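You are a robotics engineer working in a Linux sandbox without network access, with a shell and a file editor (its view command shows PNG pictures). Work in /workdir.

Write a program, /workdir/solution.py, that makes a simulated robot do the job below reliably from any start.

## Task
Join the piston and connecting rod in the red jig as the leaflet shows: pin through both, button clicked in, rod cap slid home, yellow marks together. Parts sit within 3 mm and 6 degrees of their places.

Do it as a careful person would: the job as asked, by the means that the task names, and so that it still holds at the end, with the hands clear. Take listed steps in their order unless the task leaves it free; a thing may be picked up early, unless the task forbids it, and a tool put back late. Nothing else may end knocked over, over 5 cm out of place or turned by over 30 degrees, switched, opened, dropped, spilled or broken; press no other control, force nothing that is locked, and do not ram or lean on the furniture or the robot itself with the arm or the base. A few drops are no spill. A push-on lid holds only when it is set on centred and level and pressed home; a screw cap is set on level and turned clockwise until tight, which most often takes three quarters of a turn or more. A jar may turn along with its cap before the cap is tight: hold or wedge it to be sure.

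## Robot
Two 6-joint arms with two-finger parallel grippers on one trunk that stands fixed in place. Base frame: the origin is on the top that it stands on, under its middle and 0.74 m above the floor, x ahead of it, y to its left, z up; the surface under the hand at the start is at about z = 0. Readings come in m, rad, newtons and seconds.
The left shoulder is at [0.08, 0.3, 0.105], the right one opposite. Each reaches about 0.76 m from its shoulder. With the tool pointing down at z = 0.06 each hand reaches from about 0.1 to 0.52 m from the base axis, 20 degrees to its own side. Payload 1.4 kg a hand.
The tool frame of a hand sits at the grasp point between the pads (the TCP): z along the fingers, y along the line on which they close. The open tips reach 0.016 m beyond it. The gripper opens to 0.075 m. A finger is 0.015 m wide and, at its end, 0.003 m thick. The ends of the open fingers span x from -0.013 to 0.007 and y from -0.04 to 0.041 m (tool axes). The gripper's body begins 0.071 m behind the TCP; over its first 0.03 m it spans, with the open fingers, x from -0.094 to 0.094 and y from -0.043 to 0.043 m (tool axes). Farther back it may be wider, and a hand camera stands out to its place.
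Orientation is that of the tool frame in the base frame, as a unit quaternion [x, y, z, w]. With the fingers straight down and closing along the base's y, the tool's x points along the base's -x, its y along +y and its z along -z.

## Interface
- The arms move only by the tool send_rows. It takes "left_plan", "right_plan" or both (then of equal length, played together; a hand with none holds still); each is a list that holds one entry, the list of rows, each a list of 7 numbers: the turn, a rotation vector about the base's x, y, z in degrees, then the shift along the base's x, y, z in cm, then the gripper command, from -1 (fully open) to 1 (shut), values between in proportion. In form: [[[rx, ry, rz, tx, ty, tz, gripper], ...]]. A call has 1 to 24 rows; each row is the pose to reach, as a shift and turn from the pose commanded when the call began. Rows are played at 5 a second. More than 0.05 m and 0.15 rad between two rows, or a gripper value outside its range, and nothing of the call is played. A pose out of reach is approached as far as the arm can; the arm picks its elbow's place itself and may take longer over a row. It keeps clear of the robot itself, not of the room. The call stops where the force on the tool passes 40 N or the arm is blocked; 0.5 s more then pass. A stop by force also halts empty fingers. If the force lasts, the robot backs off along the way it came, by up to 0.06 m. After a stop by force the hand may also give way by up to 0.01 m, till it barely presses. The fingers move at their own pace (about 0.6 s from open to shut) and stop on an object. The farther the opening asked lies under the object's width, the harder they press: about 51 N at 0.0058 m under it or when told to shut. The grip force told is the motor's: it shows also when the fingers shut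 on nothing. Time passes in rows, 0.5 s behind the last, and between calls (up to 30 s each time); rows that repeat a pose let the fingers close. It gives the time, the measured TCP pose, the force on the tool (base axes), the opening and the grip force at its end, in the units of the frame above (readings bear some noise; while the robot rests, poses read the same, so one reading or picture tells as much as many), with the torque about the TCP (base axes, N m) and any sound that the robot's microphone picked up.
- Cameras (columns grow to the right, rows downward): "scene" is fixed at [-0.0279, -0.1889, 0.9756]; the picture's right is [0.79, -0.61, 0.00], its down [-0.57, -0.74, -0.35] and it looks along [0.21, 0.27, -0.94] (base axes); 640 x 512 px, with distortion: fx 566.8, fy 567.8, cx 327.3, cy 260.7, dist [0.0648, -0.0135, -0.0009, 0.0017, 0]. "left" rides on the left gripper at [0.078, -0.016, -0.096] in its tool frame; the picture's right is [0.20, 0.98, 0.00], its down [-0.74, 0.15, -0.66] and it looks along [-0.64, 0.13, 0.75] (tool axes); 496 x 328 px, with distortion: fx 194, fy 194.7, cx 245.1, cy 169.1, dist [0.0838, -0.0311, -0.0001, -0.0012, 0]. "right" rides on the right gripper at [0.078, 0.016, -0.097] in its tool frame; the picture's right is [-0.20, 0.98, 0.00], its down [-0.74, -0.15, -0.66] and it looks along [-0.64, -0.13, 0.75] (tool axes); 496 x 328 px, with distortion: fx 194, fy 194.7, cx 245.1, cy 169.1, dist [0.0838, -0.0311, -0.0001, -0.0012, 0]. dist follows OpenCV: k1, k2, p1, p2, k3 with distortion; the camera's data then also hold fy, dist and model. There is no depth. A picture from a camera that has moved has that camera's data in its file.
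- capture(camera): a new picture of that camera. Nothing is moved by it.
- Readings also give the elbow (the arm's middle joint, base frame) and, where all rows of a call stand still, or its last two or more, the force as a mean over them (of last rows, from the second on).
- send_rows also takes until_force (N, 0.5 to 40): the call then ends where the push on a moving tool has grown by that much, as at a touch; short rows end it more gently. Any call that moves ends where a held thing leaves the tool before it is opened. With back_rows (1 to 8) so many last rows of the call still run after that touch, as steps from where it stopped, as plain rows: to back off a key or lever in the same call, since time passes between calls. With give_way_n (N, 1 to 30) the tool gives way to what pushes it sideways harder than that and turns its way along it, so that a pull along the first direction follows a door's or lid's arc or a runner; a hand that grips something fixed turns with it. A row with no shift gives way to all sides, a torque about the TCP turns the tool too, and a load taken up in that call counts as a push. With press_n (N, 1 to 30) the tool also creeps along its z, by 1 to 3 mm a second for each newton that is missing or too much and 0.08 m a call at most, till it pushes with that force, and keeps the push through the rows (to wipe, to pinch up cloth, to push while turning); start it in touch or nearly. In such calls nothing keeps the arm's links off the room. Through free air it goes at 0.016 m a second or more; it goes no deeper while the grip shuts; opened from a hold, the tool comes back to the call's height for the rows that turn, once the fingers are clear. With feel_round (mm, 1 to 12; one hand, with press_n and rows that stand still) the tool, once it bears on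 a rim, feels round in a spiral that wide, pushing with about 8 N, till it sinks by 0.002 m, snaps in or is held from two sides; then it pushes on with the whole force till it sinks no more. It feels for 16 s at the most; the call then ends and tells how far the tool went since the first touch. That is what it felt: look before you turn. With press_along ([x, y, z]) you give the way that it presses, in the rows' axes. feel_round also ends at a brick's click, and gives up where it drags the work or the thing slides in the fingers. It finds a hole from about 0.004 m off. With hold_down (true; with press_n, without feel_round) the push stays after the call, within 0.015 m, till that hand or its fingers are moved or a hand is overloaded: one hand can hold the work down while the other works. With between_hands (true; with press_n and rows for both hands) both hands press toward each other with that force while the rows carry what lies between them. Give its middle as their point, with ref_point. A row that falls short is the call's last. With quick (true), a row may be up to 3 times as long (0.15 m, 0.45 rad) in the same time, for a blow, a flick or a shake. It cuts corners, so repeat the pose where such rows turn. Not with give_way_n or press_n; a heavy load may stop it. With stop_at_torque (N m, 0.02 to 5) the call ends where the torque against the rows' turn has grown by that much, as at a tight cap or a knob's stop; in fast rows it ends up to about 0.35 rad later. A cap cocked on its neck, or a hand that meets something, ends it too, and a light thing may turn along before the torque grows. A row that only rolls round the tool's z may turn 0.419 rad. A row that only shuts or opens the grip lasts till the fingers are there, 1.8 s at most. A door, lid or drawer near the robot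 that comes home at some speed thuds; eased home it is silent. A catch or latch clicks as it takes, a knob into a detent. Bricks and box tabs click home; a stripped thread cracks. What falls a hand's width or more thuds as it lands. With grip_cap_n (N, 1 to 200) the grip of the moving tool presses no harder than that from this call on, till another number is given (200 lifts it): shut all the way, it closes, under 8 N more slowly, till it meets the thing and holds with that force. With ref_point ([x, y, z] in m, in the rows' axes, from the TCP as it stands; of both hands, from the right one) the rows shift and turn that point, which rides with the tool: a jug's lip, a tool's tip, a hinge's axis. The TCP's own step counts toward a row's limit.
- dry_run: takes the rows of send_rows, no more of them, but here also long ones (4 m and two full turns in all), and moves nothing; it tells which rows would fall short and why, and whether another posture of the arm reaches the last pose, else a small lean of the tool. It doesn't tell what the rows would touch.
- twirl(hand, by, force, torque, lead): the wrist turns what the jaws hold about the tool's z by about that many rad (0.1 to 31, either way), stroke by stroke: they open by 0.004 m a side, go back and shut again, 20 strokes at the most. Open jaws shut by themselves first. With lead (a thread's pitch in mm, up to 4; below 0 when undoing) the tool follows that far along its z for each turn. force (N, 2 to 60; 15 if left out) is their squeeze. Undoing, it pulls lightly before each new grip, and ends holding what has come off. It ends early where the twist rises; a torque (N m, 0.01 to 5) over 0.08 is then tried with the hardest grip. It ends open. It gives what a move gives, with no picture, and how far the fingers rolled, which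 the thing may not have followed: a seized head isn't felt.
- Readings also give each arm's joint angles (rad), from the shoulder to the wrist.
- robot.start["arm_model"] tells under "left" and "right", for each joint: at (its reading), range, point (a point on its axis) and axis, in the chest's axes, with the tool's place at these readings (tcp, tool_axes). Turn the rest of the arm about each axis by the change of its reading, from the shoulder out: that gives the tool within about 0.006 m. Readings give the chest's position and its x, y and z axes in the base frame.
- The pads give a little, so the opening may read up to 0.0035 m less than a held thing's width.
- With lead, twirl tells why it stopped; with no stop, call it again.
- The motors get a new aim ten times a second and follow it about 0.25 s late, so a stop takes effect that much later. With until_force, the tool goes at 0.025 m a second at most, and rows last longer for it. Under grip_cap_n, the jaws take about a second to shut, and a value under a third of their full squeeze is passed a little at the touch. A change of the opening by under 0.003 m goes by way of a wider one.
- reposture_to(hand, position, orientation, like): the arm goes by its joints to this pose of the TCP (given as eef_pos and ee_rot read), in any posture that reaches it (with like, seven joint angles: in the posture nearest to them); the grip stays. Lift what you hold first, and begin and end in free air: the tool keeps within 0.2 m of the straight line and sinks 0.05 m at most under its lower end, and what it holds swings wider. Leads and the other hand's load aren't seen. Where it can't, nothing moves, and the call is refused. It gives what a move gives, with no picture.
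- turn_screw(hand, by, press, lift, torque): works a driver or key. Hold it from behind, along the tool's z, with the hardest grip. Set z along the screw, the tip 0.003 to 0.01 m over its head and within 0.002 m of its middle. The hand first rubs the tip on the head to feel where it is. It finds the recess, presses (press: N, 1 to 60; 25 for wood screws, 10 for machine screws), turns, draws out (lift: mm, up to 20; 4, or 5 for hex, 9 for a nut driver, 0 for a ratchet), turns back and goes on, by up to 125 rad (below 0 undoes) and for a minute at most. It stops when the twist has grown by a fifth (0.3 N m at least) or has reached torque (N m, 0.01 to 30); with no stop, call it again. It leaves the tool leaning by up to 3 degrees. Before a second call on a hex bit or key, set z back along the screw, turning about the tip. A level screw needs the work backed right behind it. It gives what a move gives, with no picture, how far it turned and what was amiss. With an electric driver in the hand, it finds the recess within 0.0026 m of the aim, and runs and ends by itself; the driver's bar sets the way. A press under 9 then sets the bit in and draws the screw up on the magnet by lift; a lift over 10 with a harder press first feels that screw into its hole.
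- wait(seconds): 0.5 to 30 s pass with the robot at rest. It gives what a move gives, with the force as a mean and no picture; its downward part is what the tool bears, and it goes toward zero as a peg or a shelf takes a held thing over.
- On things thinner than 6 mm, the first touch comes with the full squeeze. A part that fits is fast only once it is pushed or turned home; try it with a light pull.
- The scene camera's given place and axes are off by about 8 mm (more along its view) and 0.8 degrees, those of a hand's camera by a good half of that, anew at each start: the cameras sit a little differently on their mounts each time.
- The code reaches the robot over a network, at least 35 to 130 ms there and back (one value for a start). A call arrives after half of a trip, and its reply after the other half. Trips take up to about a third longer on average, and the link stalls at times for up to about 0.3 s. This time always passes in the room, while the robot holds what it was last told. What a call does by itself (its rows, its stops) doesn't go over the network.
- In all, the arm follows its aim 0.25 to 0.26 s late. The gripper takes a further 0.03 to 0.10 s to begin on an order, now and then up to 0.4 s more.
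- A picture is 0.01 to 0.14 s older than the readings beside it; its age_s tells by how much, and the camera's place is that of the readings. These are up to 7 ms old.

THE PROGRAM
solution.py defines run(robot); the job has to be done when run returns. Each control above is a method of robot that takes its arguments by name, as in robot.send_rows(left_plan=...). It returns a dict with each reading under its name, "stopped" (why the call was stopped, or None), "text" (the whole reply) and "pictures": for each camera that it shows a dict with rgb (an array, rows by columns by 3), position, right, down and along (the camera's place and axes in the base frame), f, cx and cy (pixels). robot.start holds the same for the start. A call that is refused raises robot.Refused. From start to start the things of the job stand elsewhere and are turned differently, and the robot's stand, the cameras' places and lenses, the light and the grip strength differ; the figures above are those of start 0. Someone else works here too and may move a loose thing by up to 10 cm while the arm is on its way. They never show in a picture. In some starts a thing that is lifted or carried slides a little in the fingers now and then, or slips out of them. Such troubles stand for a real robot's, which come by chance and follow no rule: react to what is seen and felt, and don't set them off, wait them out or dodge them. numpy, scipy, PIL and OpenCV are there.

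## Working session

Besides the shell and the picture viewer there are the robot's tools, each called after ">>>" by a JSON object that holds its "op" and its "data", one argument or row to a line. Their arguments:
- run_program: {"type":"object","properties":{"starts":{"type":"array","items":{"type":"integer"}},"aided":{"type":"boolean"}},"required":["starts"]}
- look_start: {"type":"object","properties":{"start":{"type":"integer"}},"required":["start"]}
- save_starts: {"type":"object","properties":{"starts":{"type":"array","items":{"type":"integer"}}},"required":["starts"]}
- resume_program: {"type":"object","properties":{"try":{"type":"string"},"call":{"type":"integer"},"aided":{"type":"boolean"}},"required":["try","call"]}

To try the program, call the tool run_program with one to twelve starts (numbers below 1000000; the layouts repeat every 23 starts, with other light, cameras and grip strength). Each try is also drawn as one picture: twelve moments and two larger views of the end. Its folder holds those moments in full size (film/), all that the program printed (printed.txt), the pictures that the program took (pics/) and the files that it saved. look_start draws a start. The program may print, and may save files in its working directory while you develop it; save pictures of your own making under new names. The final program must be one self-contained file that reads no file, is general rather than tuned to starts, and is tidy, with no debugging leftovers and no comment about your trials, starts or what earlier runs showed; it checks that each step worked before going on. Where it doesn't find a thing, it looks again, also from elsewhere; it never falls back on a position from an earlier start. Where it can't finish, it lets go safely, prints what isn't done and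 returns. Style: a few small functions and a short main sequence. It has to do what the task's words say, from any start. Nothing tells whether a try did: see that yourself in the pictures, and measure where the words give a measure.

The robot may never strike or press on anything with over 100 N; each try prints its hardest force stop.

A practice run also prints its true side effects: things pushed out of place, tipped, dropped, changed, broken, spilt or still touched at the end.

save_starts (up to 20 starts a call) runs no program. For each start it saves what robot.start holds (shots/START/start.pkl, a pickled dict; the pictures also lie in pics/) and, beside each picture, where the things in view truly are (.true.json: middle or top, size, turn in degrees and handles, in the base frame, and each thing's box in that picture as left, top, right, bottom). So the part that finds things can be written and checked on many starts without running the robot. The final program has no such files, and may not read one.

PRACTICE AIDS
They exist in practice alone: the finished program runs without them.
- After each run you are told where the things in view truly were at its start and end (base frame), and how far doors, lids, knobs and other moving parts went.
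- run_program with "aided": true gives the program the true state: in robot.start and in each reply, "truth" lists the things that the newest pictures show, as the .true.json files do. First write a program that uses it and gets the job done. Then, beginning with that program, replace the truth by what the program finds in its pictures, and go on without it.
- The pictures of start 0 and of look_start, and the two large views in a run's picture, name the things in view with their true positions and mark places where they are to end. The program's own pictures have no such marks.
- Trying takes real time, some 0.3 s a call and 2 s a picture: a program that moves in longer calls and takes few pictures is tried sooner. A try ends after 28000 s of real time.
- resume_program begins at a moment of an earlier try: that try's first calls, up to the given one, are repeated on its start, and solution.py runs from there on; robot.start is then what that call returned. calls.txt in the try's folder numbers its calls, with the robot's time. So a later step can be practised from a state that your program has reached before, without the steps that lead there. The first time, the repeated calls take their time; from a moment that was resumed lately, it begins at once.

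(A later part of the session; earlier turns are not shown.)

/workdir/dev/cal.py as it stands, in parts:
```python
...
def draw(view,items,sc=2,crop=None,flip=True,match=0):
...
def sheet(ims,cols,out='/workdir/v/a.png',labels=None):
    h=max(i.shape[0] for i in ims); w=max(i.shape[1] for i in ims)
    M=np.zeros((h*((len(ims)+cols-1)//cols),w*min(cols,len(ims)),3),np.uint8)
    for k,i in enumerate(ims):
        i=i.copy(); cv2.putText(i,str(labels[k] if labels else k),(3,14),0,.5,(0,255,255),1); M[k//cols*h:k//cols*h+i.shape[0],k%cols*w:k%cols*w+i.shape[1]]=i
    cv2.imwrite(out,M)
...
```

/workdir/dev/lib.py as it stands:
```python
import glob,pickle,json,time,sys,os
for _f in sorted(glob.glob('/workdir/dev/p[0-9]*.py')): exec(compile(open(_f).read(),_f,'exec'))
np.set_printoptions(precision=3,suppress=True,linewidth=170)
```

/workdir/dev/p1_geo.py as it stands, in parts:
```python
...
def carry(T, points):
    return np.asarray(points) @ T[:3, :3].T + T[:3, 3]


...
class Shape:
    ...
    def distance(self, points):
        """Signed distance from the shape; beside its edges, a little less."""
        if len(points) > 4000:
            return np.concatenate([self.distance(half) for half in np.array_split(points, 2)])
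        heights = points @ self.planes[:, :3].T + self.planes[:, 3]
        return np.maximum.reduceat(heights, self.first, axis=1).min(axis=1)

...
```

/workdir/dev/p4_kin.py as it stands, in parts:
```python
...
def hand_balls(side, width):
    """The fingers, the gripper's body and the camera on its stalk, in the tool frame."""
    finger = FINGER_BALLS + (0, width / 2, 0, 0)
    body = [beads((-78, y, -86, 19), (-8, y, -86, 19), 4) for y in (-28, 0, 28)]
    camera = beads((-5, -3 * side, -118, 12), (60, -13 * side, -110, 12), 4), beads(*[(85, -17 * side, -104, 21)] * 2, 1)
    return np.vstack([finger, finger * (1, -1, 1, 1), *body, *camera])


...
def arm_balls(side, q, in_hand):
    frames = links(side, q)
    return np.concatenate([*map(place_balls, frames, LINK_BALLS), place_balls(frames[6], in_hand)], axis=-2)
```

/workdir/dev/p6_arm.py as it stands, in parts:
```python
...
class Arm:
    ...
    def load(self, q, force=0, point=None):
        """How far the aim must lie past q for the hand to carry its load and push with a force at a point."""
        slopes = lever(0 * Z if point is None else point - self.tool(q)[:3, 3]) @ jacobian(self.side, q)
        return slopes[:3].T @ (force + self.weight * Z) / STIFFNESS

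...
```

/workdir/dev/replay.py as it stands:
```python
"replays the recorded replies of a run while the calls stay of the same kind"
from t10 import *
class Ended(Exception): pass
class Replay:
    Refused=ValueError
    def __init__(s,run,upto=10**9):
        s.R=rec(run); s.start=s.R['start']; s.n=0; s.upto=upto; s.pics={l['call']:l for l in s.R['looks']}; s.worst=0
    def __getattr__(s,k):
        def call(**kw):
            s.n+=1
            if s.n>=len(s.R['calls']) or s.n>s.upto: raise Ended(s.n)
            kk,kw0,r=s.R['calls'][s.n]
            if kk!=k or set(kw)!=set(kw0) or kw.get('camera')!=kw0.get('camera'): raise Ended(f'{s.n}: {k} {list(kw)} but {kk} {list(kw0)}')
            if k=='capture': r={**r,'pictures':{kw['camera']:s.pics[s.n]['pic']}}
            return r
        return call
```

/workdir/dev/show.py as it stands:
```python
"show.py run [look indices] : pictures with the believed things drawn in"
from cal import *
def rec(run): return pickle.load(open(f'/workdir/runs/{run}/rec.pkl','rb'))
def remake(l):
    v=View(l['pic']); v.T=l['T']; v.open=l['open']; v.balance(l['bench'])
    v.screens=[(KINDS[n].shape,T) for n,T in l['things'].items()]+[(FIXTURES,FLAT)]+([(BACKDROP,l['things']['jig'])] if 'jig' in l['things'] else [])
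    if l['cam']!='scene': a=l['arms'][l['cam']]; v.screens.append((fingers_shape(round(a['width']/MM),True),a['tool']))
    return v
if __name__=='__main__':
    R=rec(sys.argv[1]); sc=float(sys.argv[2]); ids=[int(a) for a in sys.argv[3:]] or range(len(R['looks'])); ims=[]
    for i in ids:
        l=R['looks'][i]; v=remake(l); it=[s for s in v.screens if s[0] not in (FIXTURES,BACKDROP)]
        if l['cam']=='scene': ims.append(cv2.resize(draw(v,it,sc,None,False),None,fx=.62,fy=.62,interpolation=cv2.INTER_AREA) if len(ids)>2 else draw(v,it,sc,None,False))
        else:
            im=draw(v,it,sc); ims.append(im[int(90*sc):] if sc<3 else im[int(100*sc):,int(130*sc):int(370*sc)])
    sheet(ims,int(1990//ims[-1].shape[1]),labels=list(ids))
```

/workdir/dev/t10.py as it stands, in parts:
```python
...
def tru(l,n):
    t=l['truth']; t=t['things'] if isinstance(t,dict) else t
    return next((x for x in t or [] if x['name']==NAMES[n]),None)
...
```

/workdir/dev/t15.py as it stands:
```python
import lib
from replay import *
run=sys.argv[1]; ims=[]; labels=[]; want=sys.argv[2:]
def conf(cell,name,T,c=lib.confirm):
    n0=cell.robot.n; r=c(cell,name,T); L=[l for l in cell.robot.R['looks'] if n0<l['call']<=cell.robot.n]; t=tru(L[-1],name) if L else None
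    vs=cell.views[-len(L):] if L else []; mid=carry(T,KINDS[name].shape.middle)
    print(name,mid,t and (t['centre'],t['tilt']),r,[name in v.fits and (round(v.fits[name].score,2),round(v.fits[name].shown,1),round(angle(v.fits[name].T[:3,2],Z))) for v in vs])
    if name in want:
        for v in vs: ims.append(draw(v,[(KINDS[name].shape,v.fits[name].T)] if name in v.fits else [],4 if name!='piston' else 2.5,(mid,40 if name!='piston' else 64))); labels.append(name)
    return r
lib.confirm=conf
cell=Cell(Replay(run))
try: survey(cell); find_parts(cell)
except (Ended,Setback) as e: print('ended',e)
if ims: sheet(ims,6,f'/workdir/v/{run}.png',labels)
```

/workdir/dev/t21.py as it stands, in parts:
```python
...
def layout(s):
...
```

```bash
cd /workdir/dev; export OMP_NUM_THREADS=1; cat > t22.py <<'E'
from t10 import *
R=rec(sys.argv[1]); a,b=int(sys.argv[2]),int(sys.argv[3])
f=lambda v:' '.join(f'{x*1000:4.0f}' for x in v)
for m in R['moves']:
    if a<=m['call']<=b: print(m['call'],m['arm'][0],f"n{m['n']:2d} {'L' if len(m['args'][0])>1 and m['args'][0][1] else ' '} move",f(m['goal']-m['q0']),'| short',f(m['goal']-m['q']),'| lead',f(m['aim']-m['q']),'| fr',f(m['friction']),'| b',f(m['bias']))
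print(m['q'])
E
python t22.py 017_start11 130 180
```

```text
130 r n16   move -1106 -300  584  -35  105 -132 | short   -5    2   -2    0   -1   -6 | lead  -12  -26   20  -22   14  -18 | fr    8   22   21   21   16   14 | b    1   -5    1   -3   -0    0
132 r n 9   move  547 -391  221 -360  542 -506 | short    1    9   -5    3    5   -3 | lead   10  -19   17  -21   21  -17 | fr    8   22   21   21   16   14 | b    1   -5    1   -3   -0    0
134 r n 5 L move   12   14   57  -64   10   11 | short    2    3   -7    5    2    3 | lead   10   20   15  -19   17   16 | fr    8   22   21   21   16   14 | b    1   -5    1   -3   -0    0
135 r n 8 L move    2   40  105 -140    2    7 | short    0   -5    5   -8    2   -2 | lead    9   14   24  -29   18   13 | fr    9   23   19   20   16   14 | b    1   -4   -0   -2    0    1
137 r n 8 L move   -0  -41 -165  206    1    0 | short    1    9   -6    4    1    1 | lead    2  -20  -28   19    1    1 | fr    8   22   20   21   17   14 | b    1   -5    1   -4    0    0
140 r n22   move  931  593 -955  321 -218 -610 | short   -6    3    2    0   -3   -1 | lead    4   16  -23   16  -20  -15 | fr    8   20   22   22   17   14 | b    1   -4   -0   -3    0    0
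142 r n 8 L move   -2   -9  121 -108   -7    0 | short    4   -6   -7    7   -4   -2 | lead   -4  -33   11  -21  -20   -2 | fr    8   20   22   22   17   14 | b    1   -4   -0   -3    0    0
144 r n 4 L move    0  -13    0   -3    0   -6 | short   -2   -7    5   -0   -2   -0 | lead   -1  -36    1  -25   -3  -13 | fr    8   21   20   21   17   14 | b    2   -5   -2   -1   -0    0
145 r n 4 L move    0   -4    0    4    0   -7 | short   -1   -1   -0    3    0   -4 | lead    1  -34   -5   18   -0  -16 | fr    8   23   20   21   17   14 | b    2   -6   -2   -1   -0    0
146 r n 4 L move    0    0    0    7    7   11 | short   -1   -2    0   -0   -2    2 | lead    1  -12   -4   16   14   17 | fr    8   23   20   21   17   14 | b    2   -6   -2   -1   -0   -0
147 r n 4 L move    0   -3    0    0    0   -4 | short   -1   -1    0    1    2    2 | lead    1  -33   -4   -3    1  -12 | fr    8   23   20   21   17   15 | b    2   -6   -2   -1   -1    0
148 r n 8   move   -7  -11  131 -119   -8    5 | short   -1   42   17  -21   -2   -2 | lead   -7   15   37  -41  -20   13 | fr    8   23   20   21   17   14 | b    2   -6   -2   -1   -1    1
149 r n 4 L move   -2   52 -113   94   -7    2 | short   -1   10   -5    2    0   -2 | lead   -7   23  -30   18  -17   13 | fr    8   23   20   21   17   14 | b    2   -6   -2   -1   -1    1
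151 r n 4 L move    0   13   -3    0    0   -8 | short   -1    9    2    0   -0   -4 | lead    0   26  -24   -4   -1  -16 | fr    8   25   21   21   16   14 | b    2   -4   -3   -1   -1    0
152 r n 4 L move    0   11    0    0    5    0 | short   -2   -1   -0   -0   -0   -2 | lead   -0   20   -5   -4   14   -2 | fr    8   27   21   21   16   14 | b    2   -3   -2   -1   -1   -0
153 r n 4 L move    0    0    0    0    8    0 | short   -0    0    3   -2    4   -1 | lead    1   -6   -2   -6   18   -1 | fr    8   27   21   21   16   14 | b    2   -3   -2   -1   -1   -0
154 r n 4 L move    0    0    0    0    0  -13 | short   -0    0    0    0    3   -2 | lead    1   -6   -5   -4    2  -16 | fr    8   27   21   21   17   14 | b    2   -3   -2   -1   -0   -0
155 r n 8   move   -5   -9  130 -118   -3    7 | short   -1    6   -3    3   -0   -0 | lead   -7  -21   16  -18  -17   14 | fr    8   27   21   21   17   15 | b    2   -3   -2   -1   -0   -0
158 r n 7 L move   -2   30 -244  215   -1   -3 | short    3   -2    5   -5    0    1 | lead   -3   22  -18   16    1  -14 | fr    8   27   21   21   17   15 | b    2   -3   -2   -1   -0   -0
160 r n25   move -1907 -1092  700  147   46   56 | short   -6   17    3    0    0    1 | lead  -11  -12   21   18   16   15 | fr    7   26   20   20   17   14 | b    2   -3   -1   -1   -0   -0
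161 l n13   move  912  798   -7  -98 -482  464 | short    1   -1    4   -2   -3    2 | lead    7   18  -17  -21  -20   16 | fr    6   20   20   20   18   14 | b   -0   -1   -1   -0    0   -1
163 l n13   move -909 -788    5   96  480 -466 | short   -6   11   -5   -1  -11  -10 | lead  -13   -9   14   18    8  -24 | fr    6   20   20   20   18   14 | b   -0   -1   -1   -0    0   -1
164 r n20   move  980 1103 -363 -136    0 1449 | short   -2   -0    0    3    5   -0 | lead    7   23  -21  -18    4   14 | fr    7   26   20   20   17   14 | b    2   -3   -1   -1   -0   -0
167 r n30   move  164 -169  269 -440   -8 -1427 | short    0    4   -2    2    2   -3 | lead    9   25   15  -20   18  -18 | fr    7   26   20   20   17   14 | b    2   -3   -1   -1   -0   -0
169 r n 5 L move   -0   16   48  -59   -1   -6 | short    1   -5   -3   -2    0    2 | lead    3   18   15  -24    1  -13 | fr    7   26   20   20   17   14 | b    2   -3   -1   -1   -0   -0
170 r n 8 L move    1   36   88 -133    1    2 | short    1   -0    2   -3    1   -1 | lead    2   21   19  -26   -0   12 | fr    7   25   19   21   17   14 | b    2   -4   -2   -2   -0    0
172 r n 7 L move   -1  -51 -137  188   -0   -0 | short    0    1   -1    3    2    2 | lead    3  -30  -24   20    2    2 | fr    7   25   20   21   17   14 | b    2   -4   -2   -2   -0   -0
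174 r n20   move  745  168 -560  415 -152 -416 | short   -2   -1   11   -8    3   -0 | lead    8   18  -12   10   19  -14 | fr    7   25   20   22   17   14 | b    2   -4   -2   -2   -0   -0
176 r n11 L move    1  -10  193 -177    3   -2 | short    2   -1    3    2   -1   -4 | lead    3  -33   20  -24   14  -18 | fr    7   25   20   22   17   14 | b    2   -4   -2   -2   -0   -0
178 r n 4   move    0   -5   44  -42   -3   -5 | short    0    2    3   -3    2   -0 | lead    2  -25   24  -23  -14  -15 | fr    7   25   20   22   16   14 | b    2   -4   -1   -2   -1   -1
[-0.793 -0.644  1.775  1.329  1.596  0.005]
```

```bash
cd /workdir/dev; export OMP_NUM_THREADS=1; cat > t23.py <<'E'
"t23 run thing scale half calls... : crops round a thing, looks chosen by call number"
from t10 import *
R=rec(sys.argv[1]); n=sys.argv[2]; sc=float(sys.argv[3]); half=int(sys.argv[4]); ims=[]; lab=[]
for a in sys.argv[5:]:
    plain=a.endswith('p'); c=int(a.rstrip('p')); l=min(R['looks'],key=lambda l:abs(l['call']-c)); v=remake(l)
    T=l['things'].get(n); p=carry(T,KINDS[n].shape.middle) if T is not None else np.array(tru(l,n)['centre'])
    ims.append(draw(v,[] if plain else [s for s in v.screens if s[0] not in (FIXTURES,BACKDROP)],sc,(p,half))); lab.append(f"c{l['call']}")
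sheet(ims,max(1,int(1990//ims[0].shape[1])),labels=lab)
E
python t23.py 017_start3 piston 4 80 92p 95p 147p 92 95 147
```

```text
(no output)
```

View /workdir/v/a.png

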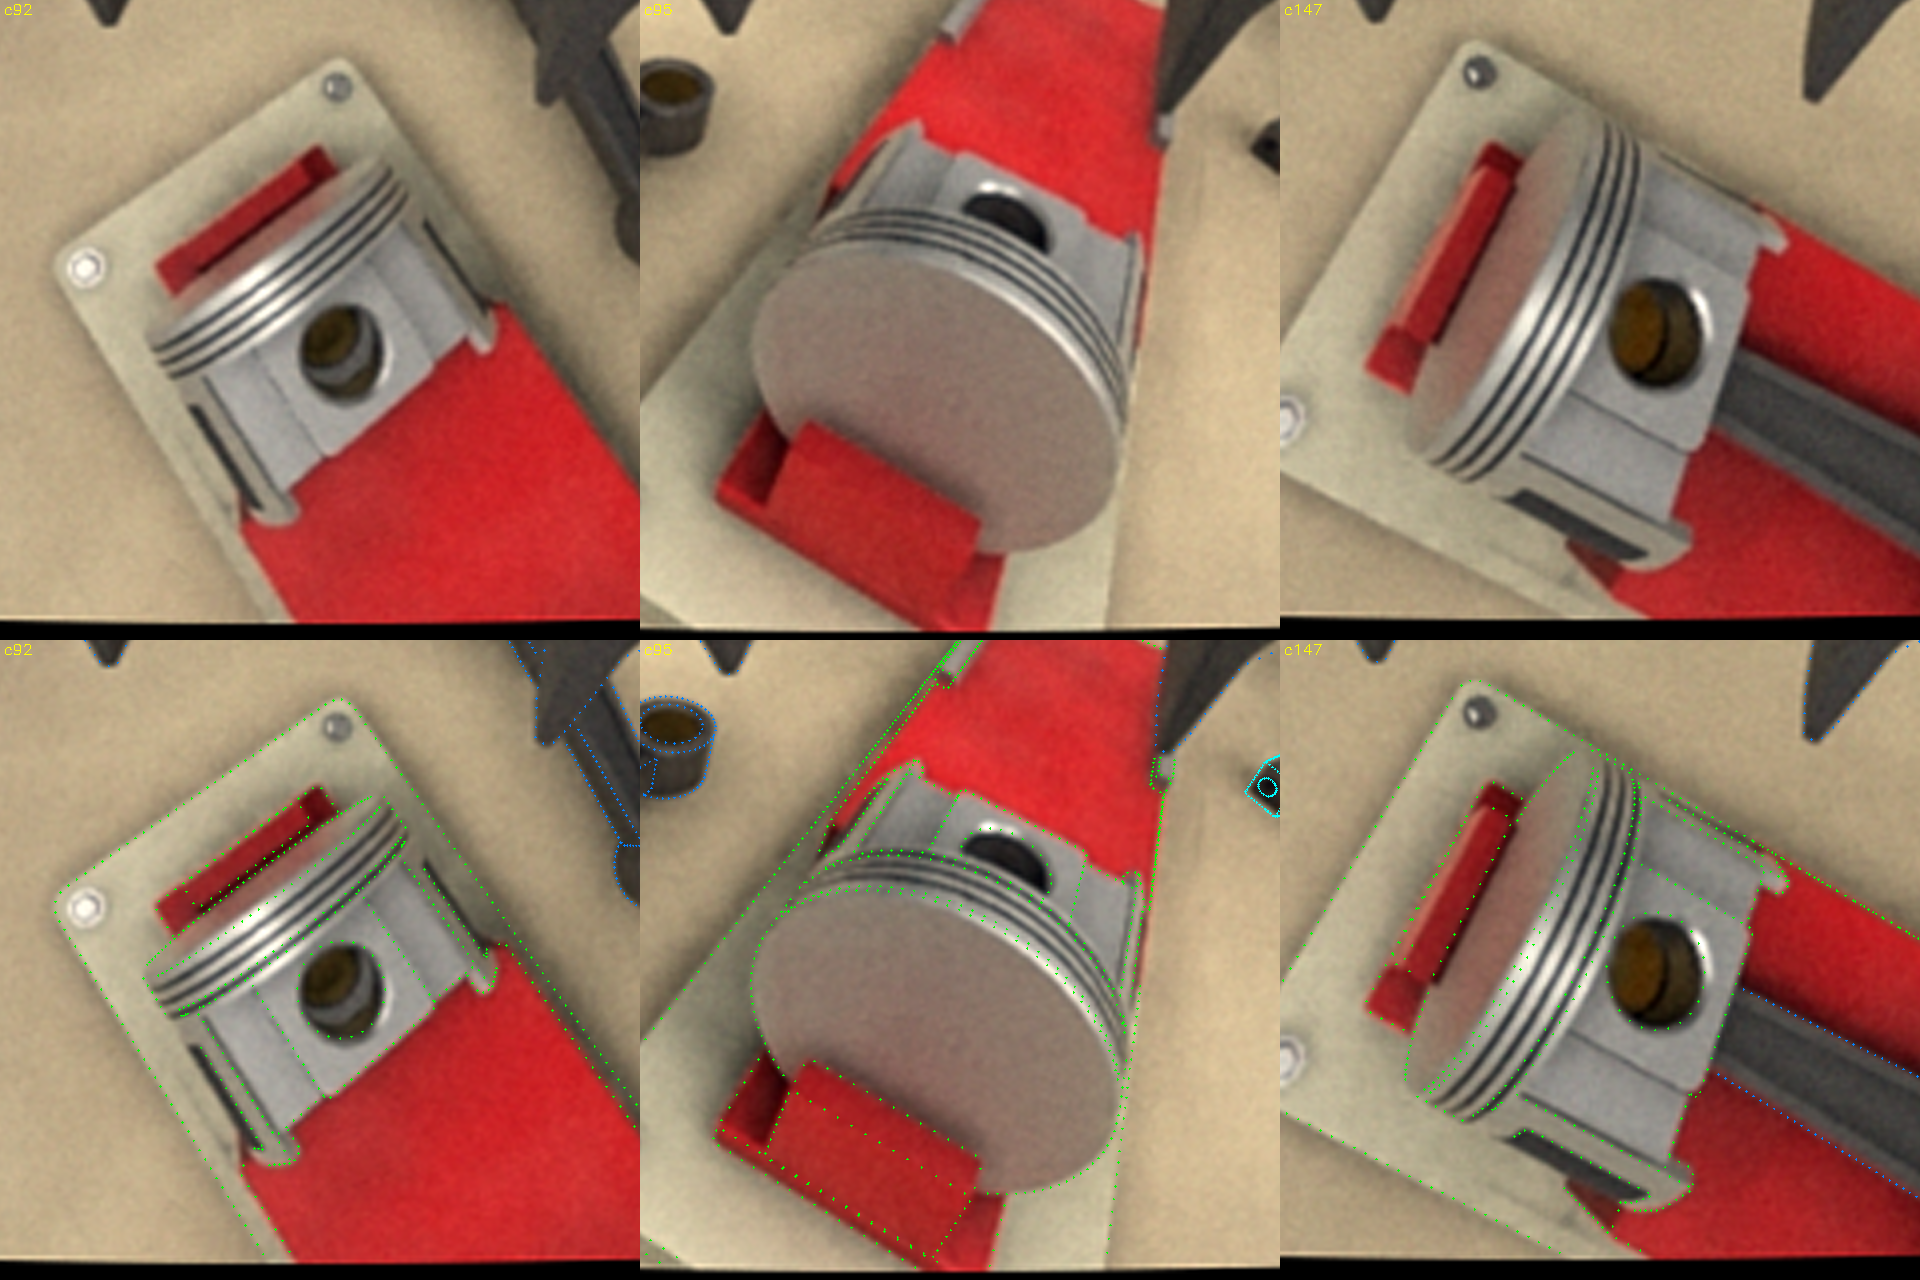

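```bash
cd /workdir/dev; export OMP_NUM_THREADS=1
(python t15.py 017_start0 piston > /tmp/a.txt 2>&1 & python t15.py 017_start6 pin > /tmp/b.txt 2>&1; wait); cat /tmp/a.txt /tmp/b.txt; grep -v '^look' ../runs/017_start6/notes.txt | tail -18 | cut -c1-200
```

```text
rod [0.32  0.192 0.007] ([0.324, 0.192, 0.01], 0) True [(np.float64(0.45), 0.9, 1), (np.float64(0.43), 0.9, 1)]
piston [0.287 0.381 0.039] ([0.299, 0.383, 0.038], 1) False [(np.float64(0.13), 1.0, 90)]
piston [-0.273  0.265  0.025] ([0.299, 0.383, 0.038], 1) False [(np.float64(0.12), 0.8, 90)]
piston [-0.221  0.382  0.04 ] ([0.299, 0.383, 0.038], 1) False [(np.float64(0.09), 0.9, 90)]
piston [0.289 0.385 0.037] ([0.299, 0.383, 0.038], 1) False [(np.float64(0.23), 0.9, 90)]
piston [ 0.056 -0.228  0.025] ([0.299, 0.383, 0.038], 1) False [(np.float64(0.21), 0.8, 90)]
piston [ 0.056 -0.228  0.025] ([0.299, 0.383, 0.038], 1) False [(np.float64(0.17), 0.7, 95)]
ended the piston is nowhere to be seen
rod [0.367 0.083 0.012] ([0.373, 0.087, 0.01], 0) True [(np.float64(0.41), 0.9, 1), (np.float64(0.59), 0.9, 2)]
piston [0.171 0.228 0.037] ([0.172, 0.234, 0.038], 1) True [(np.float64(0.58), 1.0, 3)]
cap [ 0.115 -0.077  0.01 ] ([0.102, -0.12, 0.01], 0) True [(np.float64(0.61), 1.0, 1)]
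button [ 0.338 -0.288  0.007] ([0.346, -0.284, 0.008], 0) True [(np.float64(0.64), 1.0, 0), (np.float64(0.62), 1.0, 0)]
pin [ 0.113 -0.058  0.009] ([0.377, -0.376, 0.024], 0) False [False]
pin [-0.153 -0.305  0.009] ([0.377, -0.376, 0.024], 0) False [(np.float64(0.28), 0.7, 90)]
pin [ 0.374 -0.383  0.024] ([0.377, -0.376, 0.024], 0) True [(np.float64(0.46), 1.0, 1), (np.float64(0.48), 1.0, 1)]
take pin right lean 29 open 37
Traceback (most recent call last):
  File "/workdir/dev/rec.py", line 32, in run
    try: job(robot)
         ~~~^^^^^^^
  File "solution.py", line 24, in run
    h=fetch(cell,'pin',lambda:bore(cell,30),(0,0,-24))
  File "/workdir/dev/p9y_hand.py", line 119, in fetch
    take(cell, name, start)
    ~~~~^^^^^^^^^^^^^^^^^^^
  File "/workdir/dev/rec.py", line 68, in take
    note(f'take {name} {hold.arm.name} lean {angle((hold.pose@hold.grip)[:3,2],-Z):.0f} open {hold.opening*1000:.0f}'); _take(cell,name,hold); note(f'  width {hold.arm.width*1000:.1f} in hand',gap(inv
                                                                                                                        ~~~~~^^^^^^^^^^^^^^^^
  File "/workdir/dev/p9y_hand.py", line 31, in take
    raise Setback(f"the {name} is not under the hand")
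lib.Setback: the pin is not under the hand

wall 697 cpu 112 robot {'reposture_to': (1, 1), 'start': (1, 0), 'capture': (50, 88), 'send_rows': (120, 472)} 1 1
```

```bash
cd /workdir/dev; export OMP_NUM_THREADS=1; grep '^look' ../runs/017_start6/notes.txt | tail -4;  grep -h '^look' ../runs/017_start{3,11}/notes.txt | grep -o 'pin=[0-9./]*' | tr '\n' ' '; python - <<'E'
from t10 import *
R=rec('017_start6')
for i,(k,kw,r) in enumerate(R['calls']):
    if k=='reposture_to': print(i,R['calls'][i-1][2]['text'][-700:], R['calls'][i-1][2]['stopped'])
ims=[]
for l in R['looks'][-3:]:
    v=remake(l); T=l['things']['pin']; ims+= [draw(v,[],5,(T[:3,3],40)),draw(v,[(KINDS['pin'].shape,T)],5,(T[:3,3],40))]
m=cv2.imread('/workdir/v/017_start0.png'); ims+=[m[:320,k*320:k*320+320] for k in (0,3)]
sheet(ims[2:],6)
E
```

```text
look 46 left c162 jig=0.72/0.6/1 sock=0.83/0.5/0 rod=0.64/0.8/8 cap=0.69/1.0/0 pin=0.75/1.0/2 pist=0.62/0.7/1
look 47 left c164 jig=0.73/0.6/1 sock=0.68/0.5/0 leaf=0.92/0.3/1 rod=0.57/0.7/3 pist=0.51/0.9/1
look 48 right c168 sock=0.49/0.5/7 pin=0.45/1.0/26
look 49 right c171 pin=0.39/1.0/10
pin=0.70/1.0/1 pin=0.62/1.0/1 pin=0.65/1.0/6 pin=0.74/0.8/1 pin=0.83/0.8/0 pin=0.85/0.8/0 pin=0.79/0.5/0 pin=0.62/1.0/1 pin=0.68/1.0/2 pin=0.76/1.0/1 pin=0.62/1.0/6 pin=0.79/0.8/1 pin=0.84/0.8/0 pin=0.79/0.6/0 pin=0.85/0.7/0 pin=0.83/0.4/0 45 32, 0.0, 1.792, 1.349, 1.58, -0.002]
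left_elbow: [-0.013, 0.185, 0.3181]
right_eef_pos: [0.0346, -0.1055, 0.144]
right_ee_rot: [0.876, -0.464, 0.013, -0.13]
right_contact_force: [-0.3, -4.3, -3.7]
right_torque: [-0.12, 0.04, 0.06]
right_gripper_width: 0.075
right_gripper_force: 0.0
right_joint angles: [1.936, -0.284, 0.0, 2.0, 1.271, 1.782, -0.25]
right_elbow: [0.0791, -0.3499, 0.3579]
right hand out of reach, approached as far as the arm can: row 19 (row 19: the arm would meet the robot's body; short by 0.008 m and 0.035 rad)
right joints allow a turn about the tool's z of: [2.443, -0.349]
chest position: [-0.0, -0.0001, 0.105]
chest axes: [[1.0, 0.0, 0.0], [0.0, 1.0, 0.0], [0.0, 0.0, 1.0]] None
```

View /workdir/v/a.png

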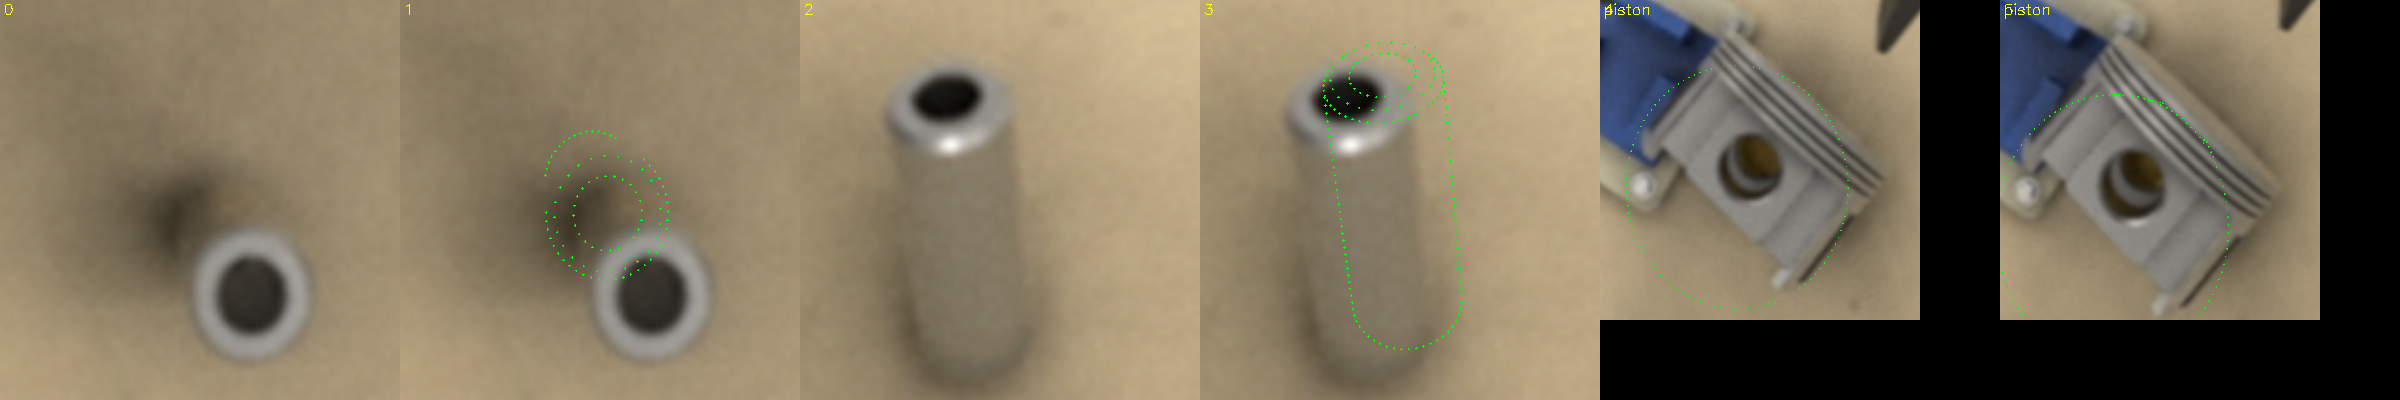

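```bash
cd /workdir/dev; export OMP_NUM_THREADS=1; ls -la /tmp/ds*.pkl /tmp/rows*.pkl; python - <<'E'
from t21 import *
rows=sum((pickle.load(open(f'/tmp/rows{k}.pkl','rb')) for k in (0,1)),[])
for n in PARTS:
    for lab in (1,0):
        A=np.array([r[5:13] for r in rows if r[0]==n and r[1]==lab and r[5]>600 and r[6]>.3 and r[7]>.6])
        print(n,lab,len(A),*[f'{k} {np.percentile(A[:,j],(3,15,50,85,97)).round(2)}' for k,j in (('sc',1),('ins',3),('st',4),('ar',5))])
cell=layout(6); a=cell.arms[1]; q=np.array([1.936,-.284,2.0,1.271,1.782,-.25]); B=arm_balls(-1,q,hand_balls(-1,.075)); d=FIXTURES.distance(B[4:,:3])-B[4:,3]; print(d.min(),B[4:][d.argmin()],d.argmin()+4,len(B))
E
```

```text
-rw-r--r-- 1 agent agent 133616370 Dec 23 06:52 /tmp/ds0.pkl
-rw-r--r-- 1 agent agent 126405146 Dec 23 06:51 /tmp/ds1.pkl
-rw-r--r-- 1 agent agent    315405 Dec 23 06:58 /tmp/rows0.pkl
-rw-r--r-- 1 agent agent    288955 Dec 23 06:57 /tmp/rows1.pkl
piston 1 40 sc [0.46 0.49 0.54 0.6  0.66] ins [0.54 0.61 0.7  0.76 0.83] st [0.48 0.55 0.66 0.74 0.76] ar [0.01 0.04 0.1  0.26 0.32]
piston 0 5 sc [0.31 0.31 0.32 0.33 0.33] ins [0.42 0.43 0.47 0.73 0.74] st [0.21 0.33 0.47 0.61 0.61] ar [0.   0.   0.01 0.12 0.24]
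rod 1 57 sc [0.31 0.35 0.53 0.64 0.67] ins [0.41 0.59 0.77 0.89 0.91] st [0.2  0.23 0.34 0.44 0.5 ] ar [0.02 0.04 0.12 0.27 0.45]
rod 0 1 sc [0.34 0.34 0.34 0.34 0.34] ins [0.41 0.41 0.41 0.41 0.41] st [0.04 0.04 0.04 0.04 0.04] ar [0.17 0.17 0.17 0.17 0.17]
pin 1 42 sc [0.45 0.48 0.58 0.66 0.73] ins [0.5  0.63 0.74 0.79 0.88] st [0.42 0.54 0.66 0.77 0.87] ar [0.   0.   0.09 0.23 0.4 ]
pin 0 72 sc [0.3  0.31 0.35 0.41 0.47] ins [0.22 0.55 0.84 0.96 1.  ] st [0.   0.02 0.33 0.47 0.66] ar [0.   0.03 0.18 0.46 0.77]
button 1 60 sc [0.5  0.54 0.61 0.73 0.79] ins [0.69 0.71 0.78 0.84 0.89] st [0. 0. 0. 0. 0.] ar [0. 0. 0. 0. 0.]
button 0 24 sc [0.32 0.34 0.36 0.43 0.45] ins [0.03 0.08 0.22 0.31 0.41] st [0.   0.03 0.07 0.13 0.3 ] ar [0. 0. 0. 0. 0.]
cap 1 40 sc [0.39 0.46 0.57 0.66 0.7 ] ins [0.37 0.54 0.71 0.8  0.85] st [0.12 0.15 0.28 0.37 0.48] ar [0.01 0.02 0.1  0.27 0.34]
cap 0 6 sc [0.3  0.3  0.31 0.34 0.36] ins [0.52 0.53 0.66 0.7  0.74] st [0.02 0.1  0.22 0.25 0.26] ar [0.04 0.21 0.33 0.51 0.71]
0.02640323973408088 [-0.032 -0.059  0.317  0.038] 18 116
```

```bash
cd /workdir; ls dev; wc -l dev/p*.py solution.py dev/rec.py
```

```text
__pycache__
arm0.py
cal.py
crop.py
ds.py
jig.pkl
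kin.py
lib.py
m3.py
m4.py
m_fin.py
m_jig.py
m_parts.py
m_parts2.py
mont.py
p1_geo.py
p2_models.py
p3_vision.py
p4_kin.py
p5_belief.py
p6_arm.py
p7_cell.py
p8_find.py
p9_plan.py
p9y_hand.py
pis.pkl
plot.py
rec.py
replay.py
sheet.py
show.py
t1.py
t10.py
t11.py
t12.py
t13.py
t14.py
t15.py
t16.py
t17.py
t18.py
t19.py
t2.py
t20.py
t21.py
t22.py
t23.py
t3.py
t4.py
t5.py
t6.py
t7.py
t8.py
t9.py
  222 dev/p1_geo.py
  147 dev/p2_models.py
  235 dev/p3_vision.py
   89 dev/p4_kin.py
   49 dev/p5_belief.py
  182 dev/p6_arm.py
  236 dev/p7_cell.py
  106 dev/p8_find.py
  145 dev/p9_plan.py
  136 dev/p9y_hand.py
   23 dev/plot.py
   48 solution.py
   69 dev/rec.py
 1687 total
```

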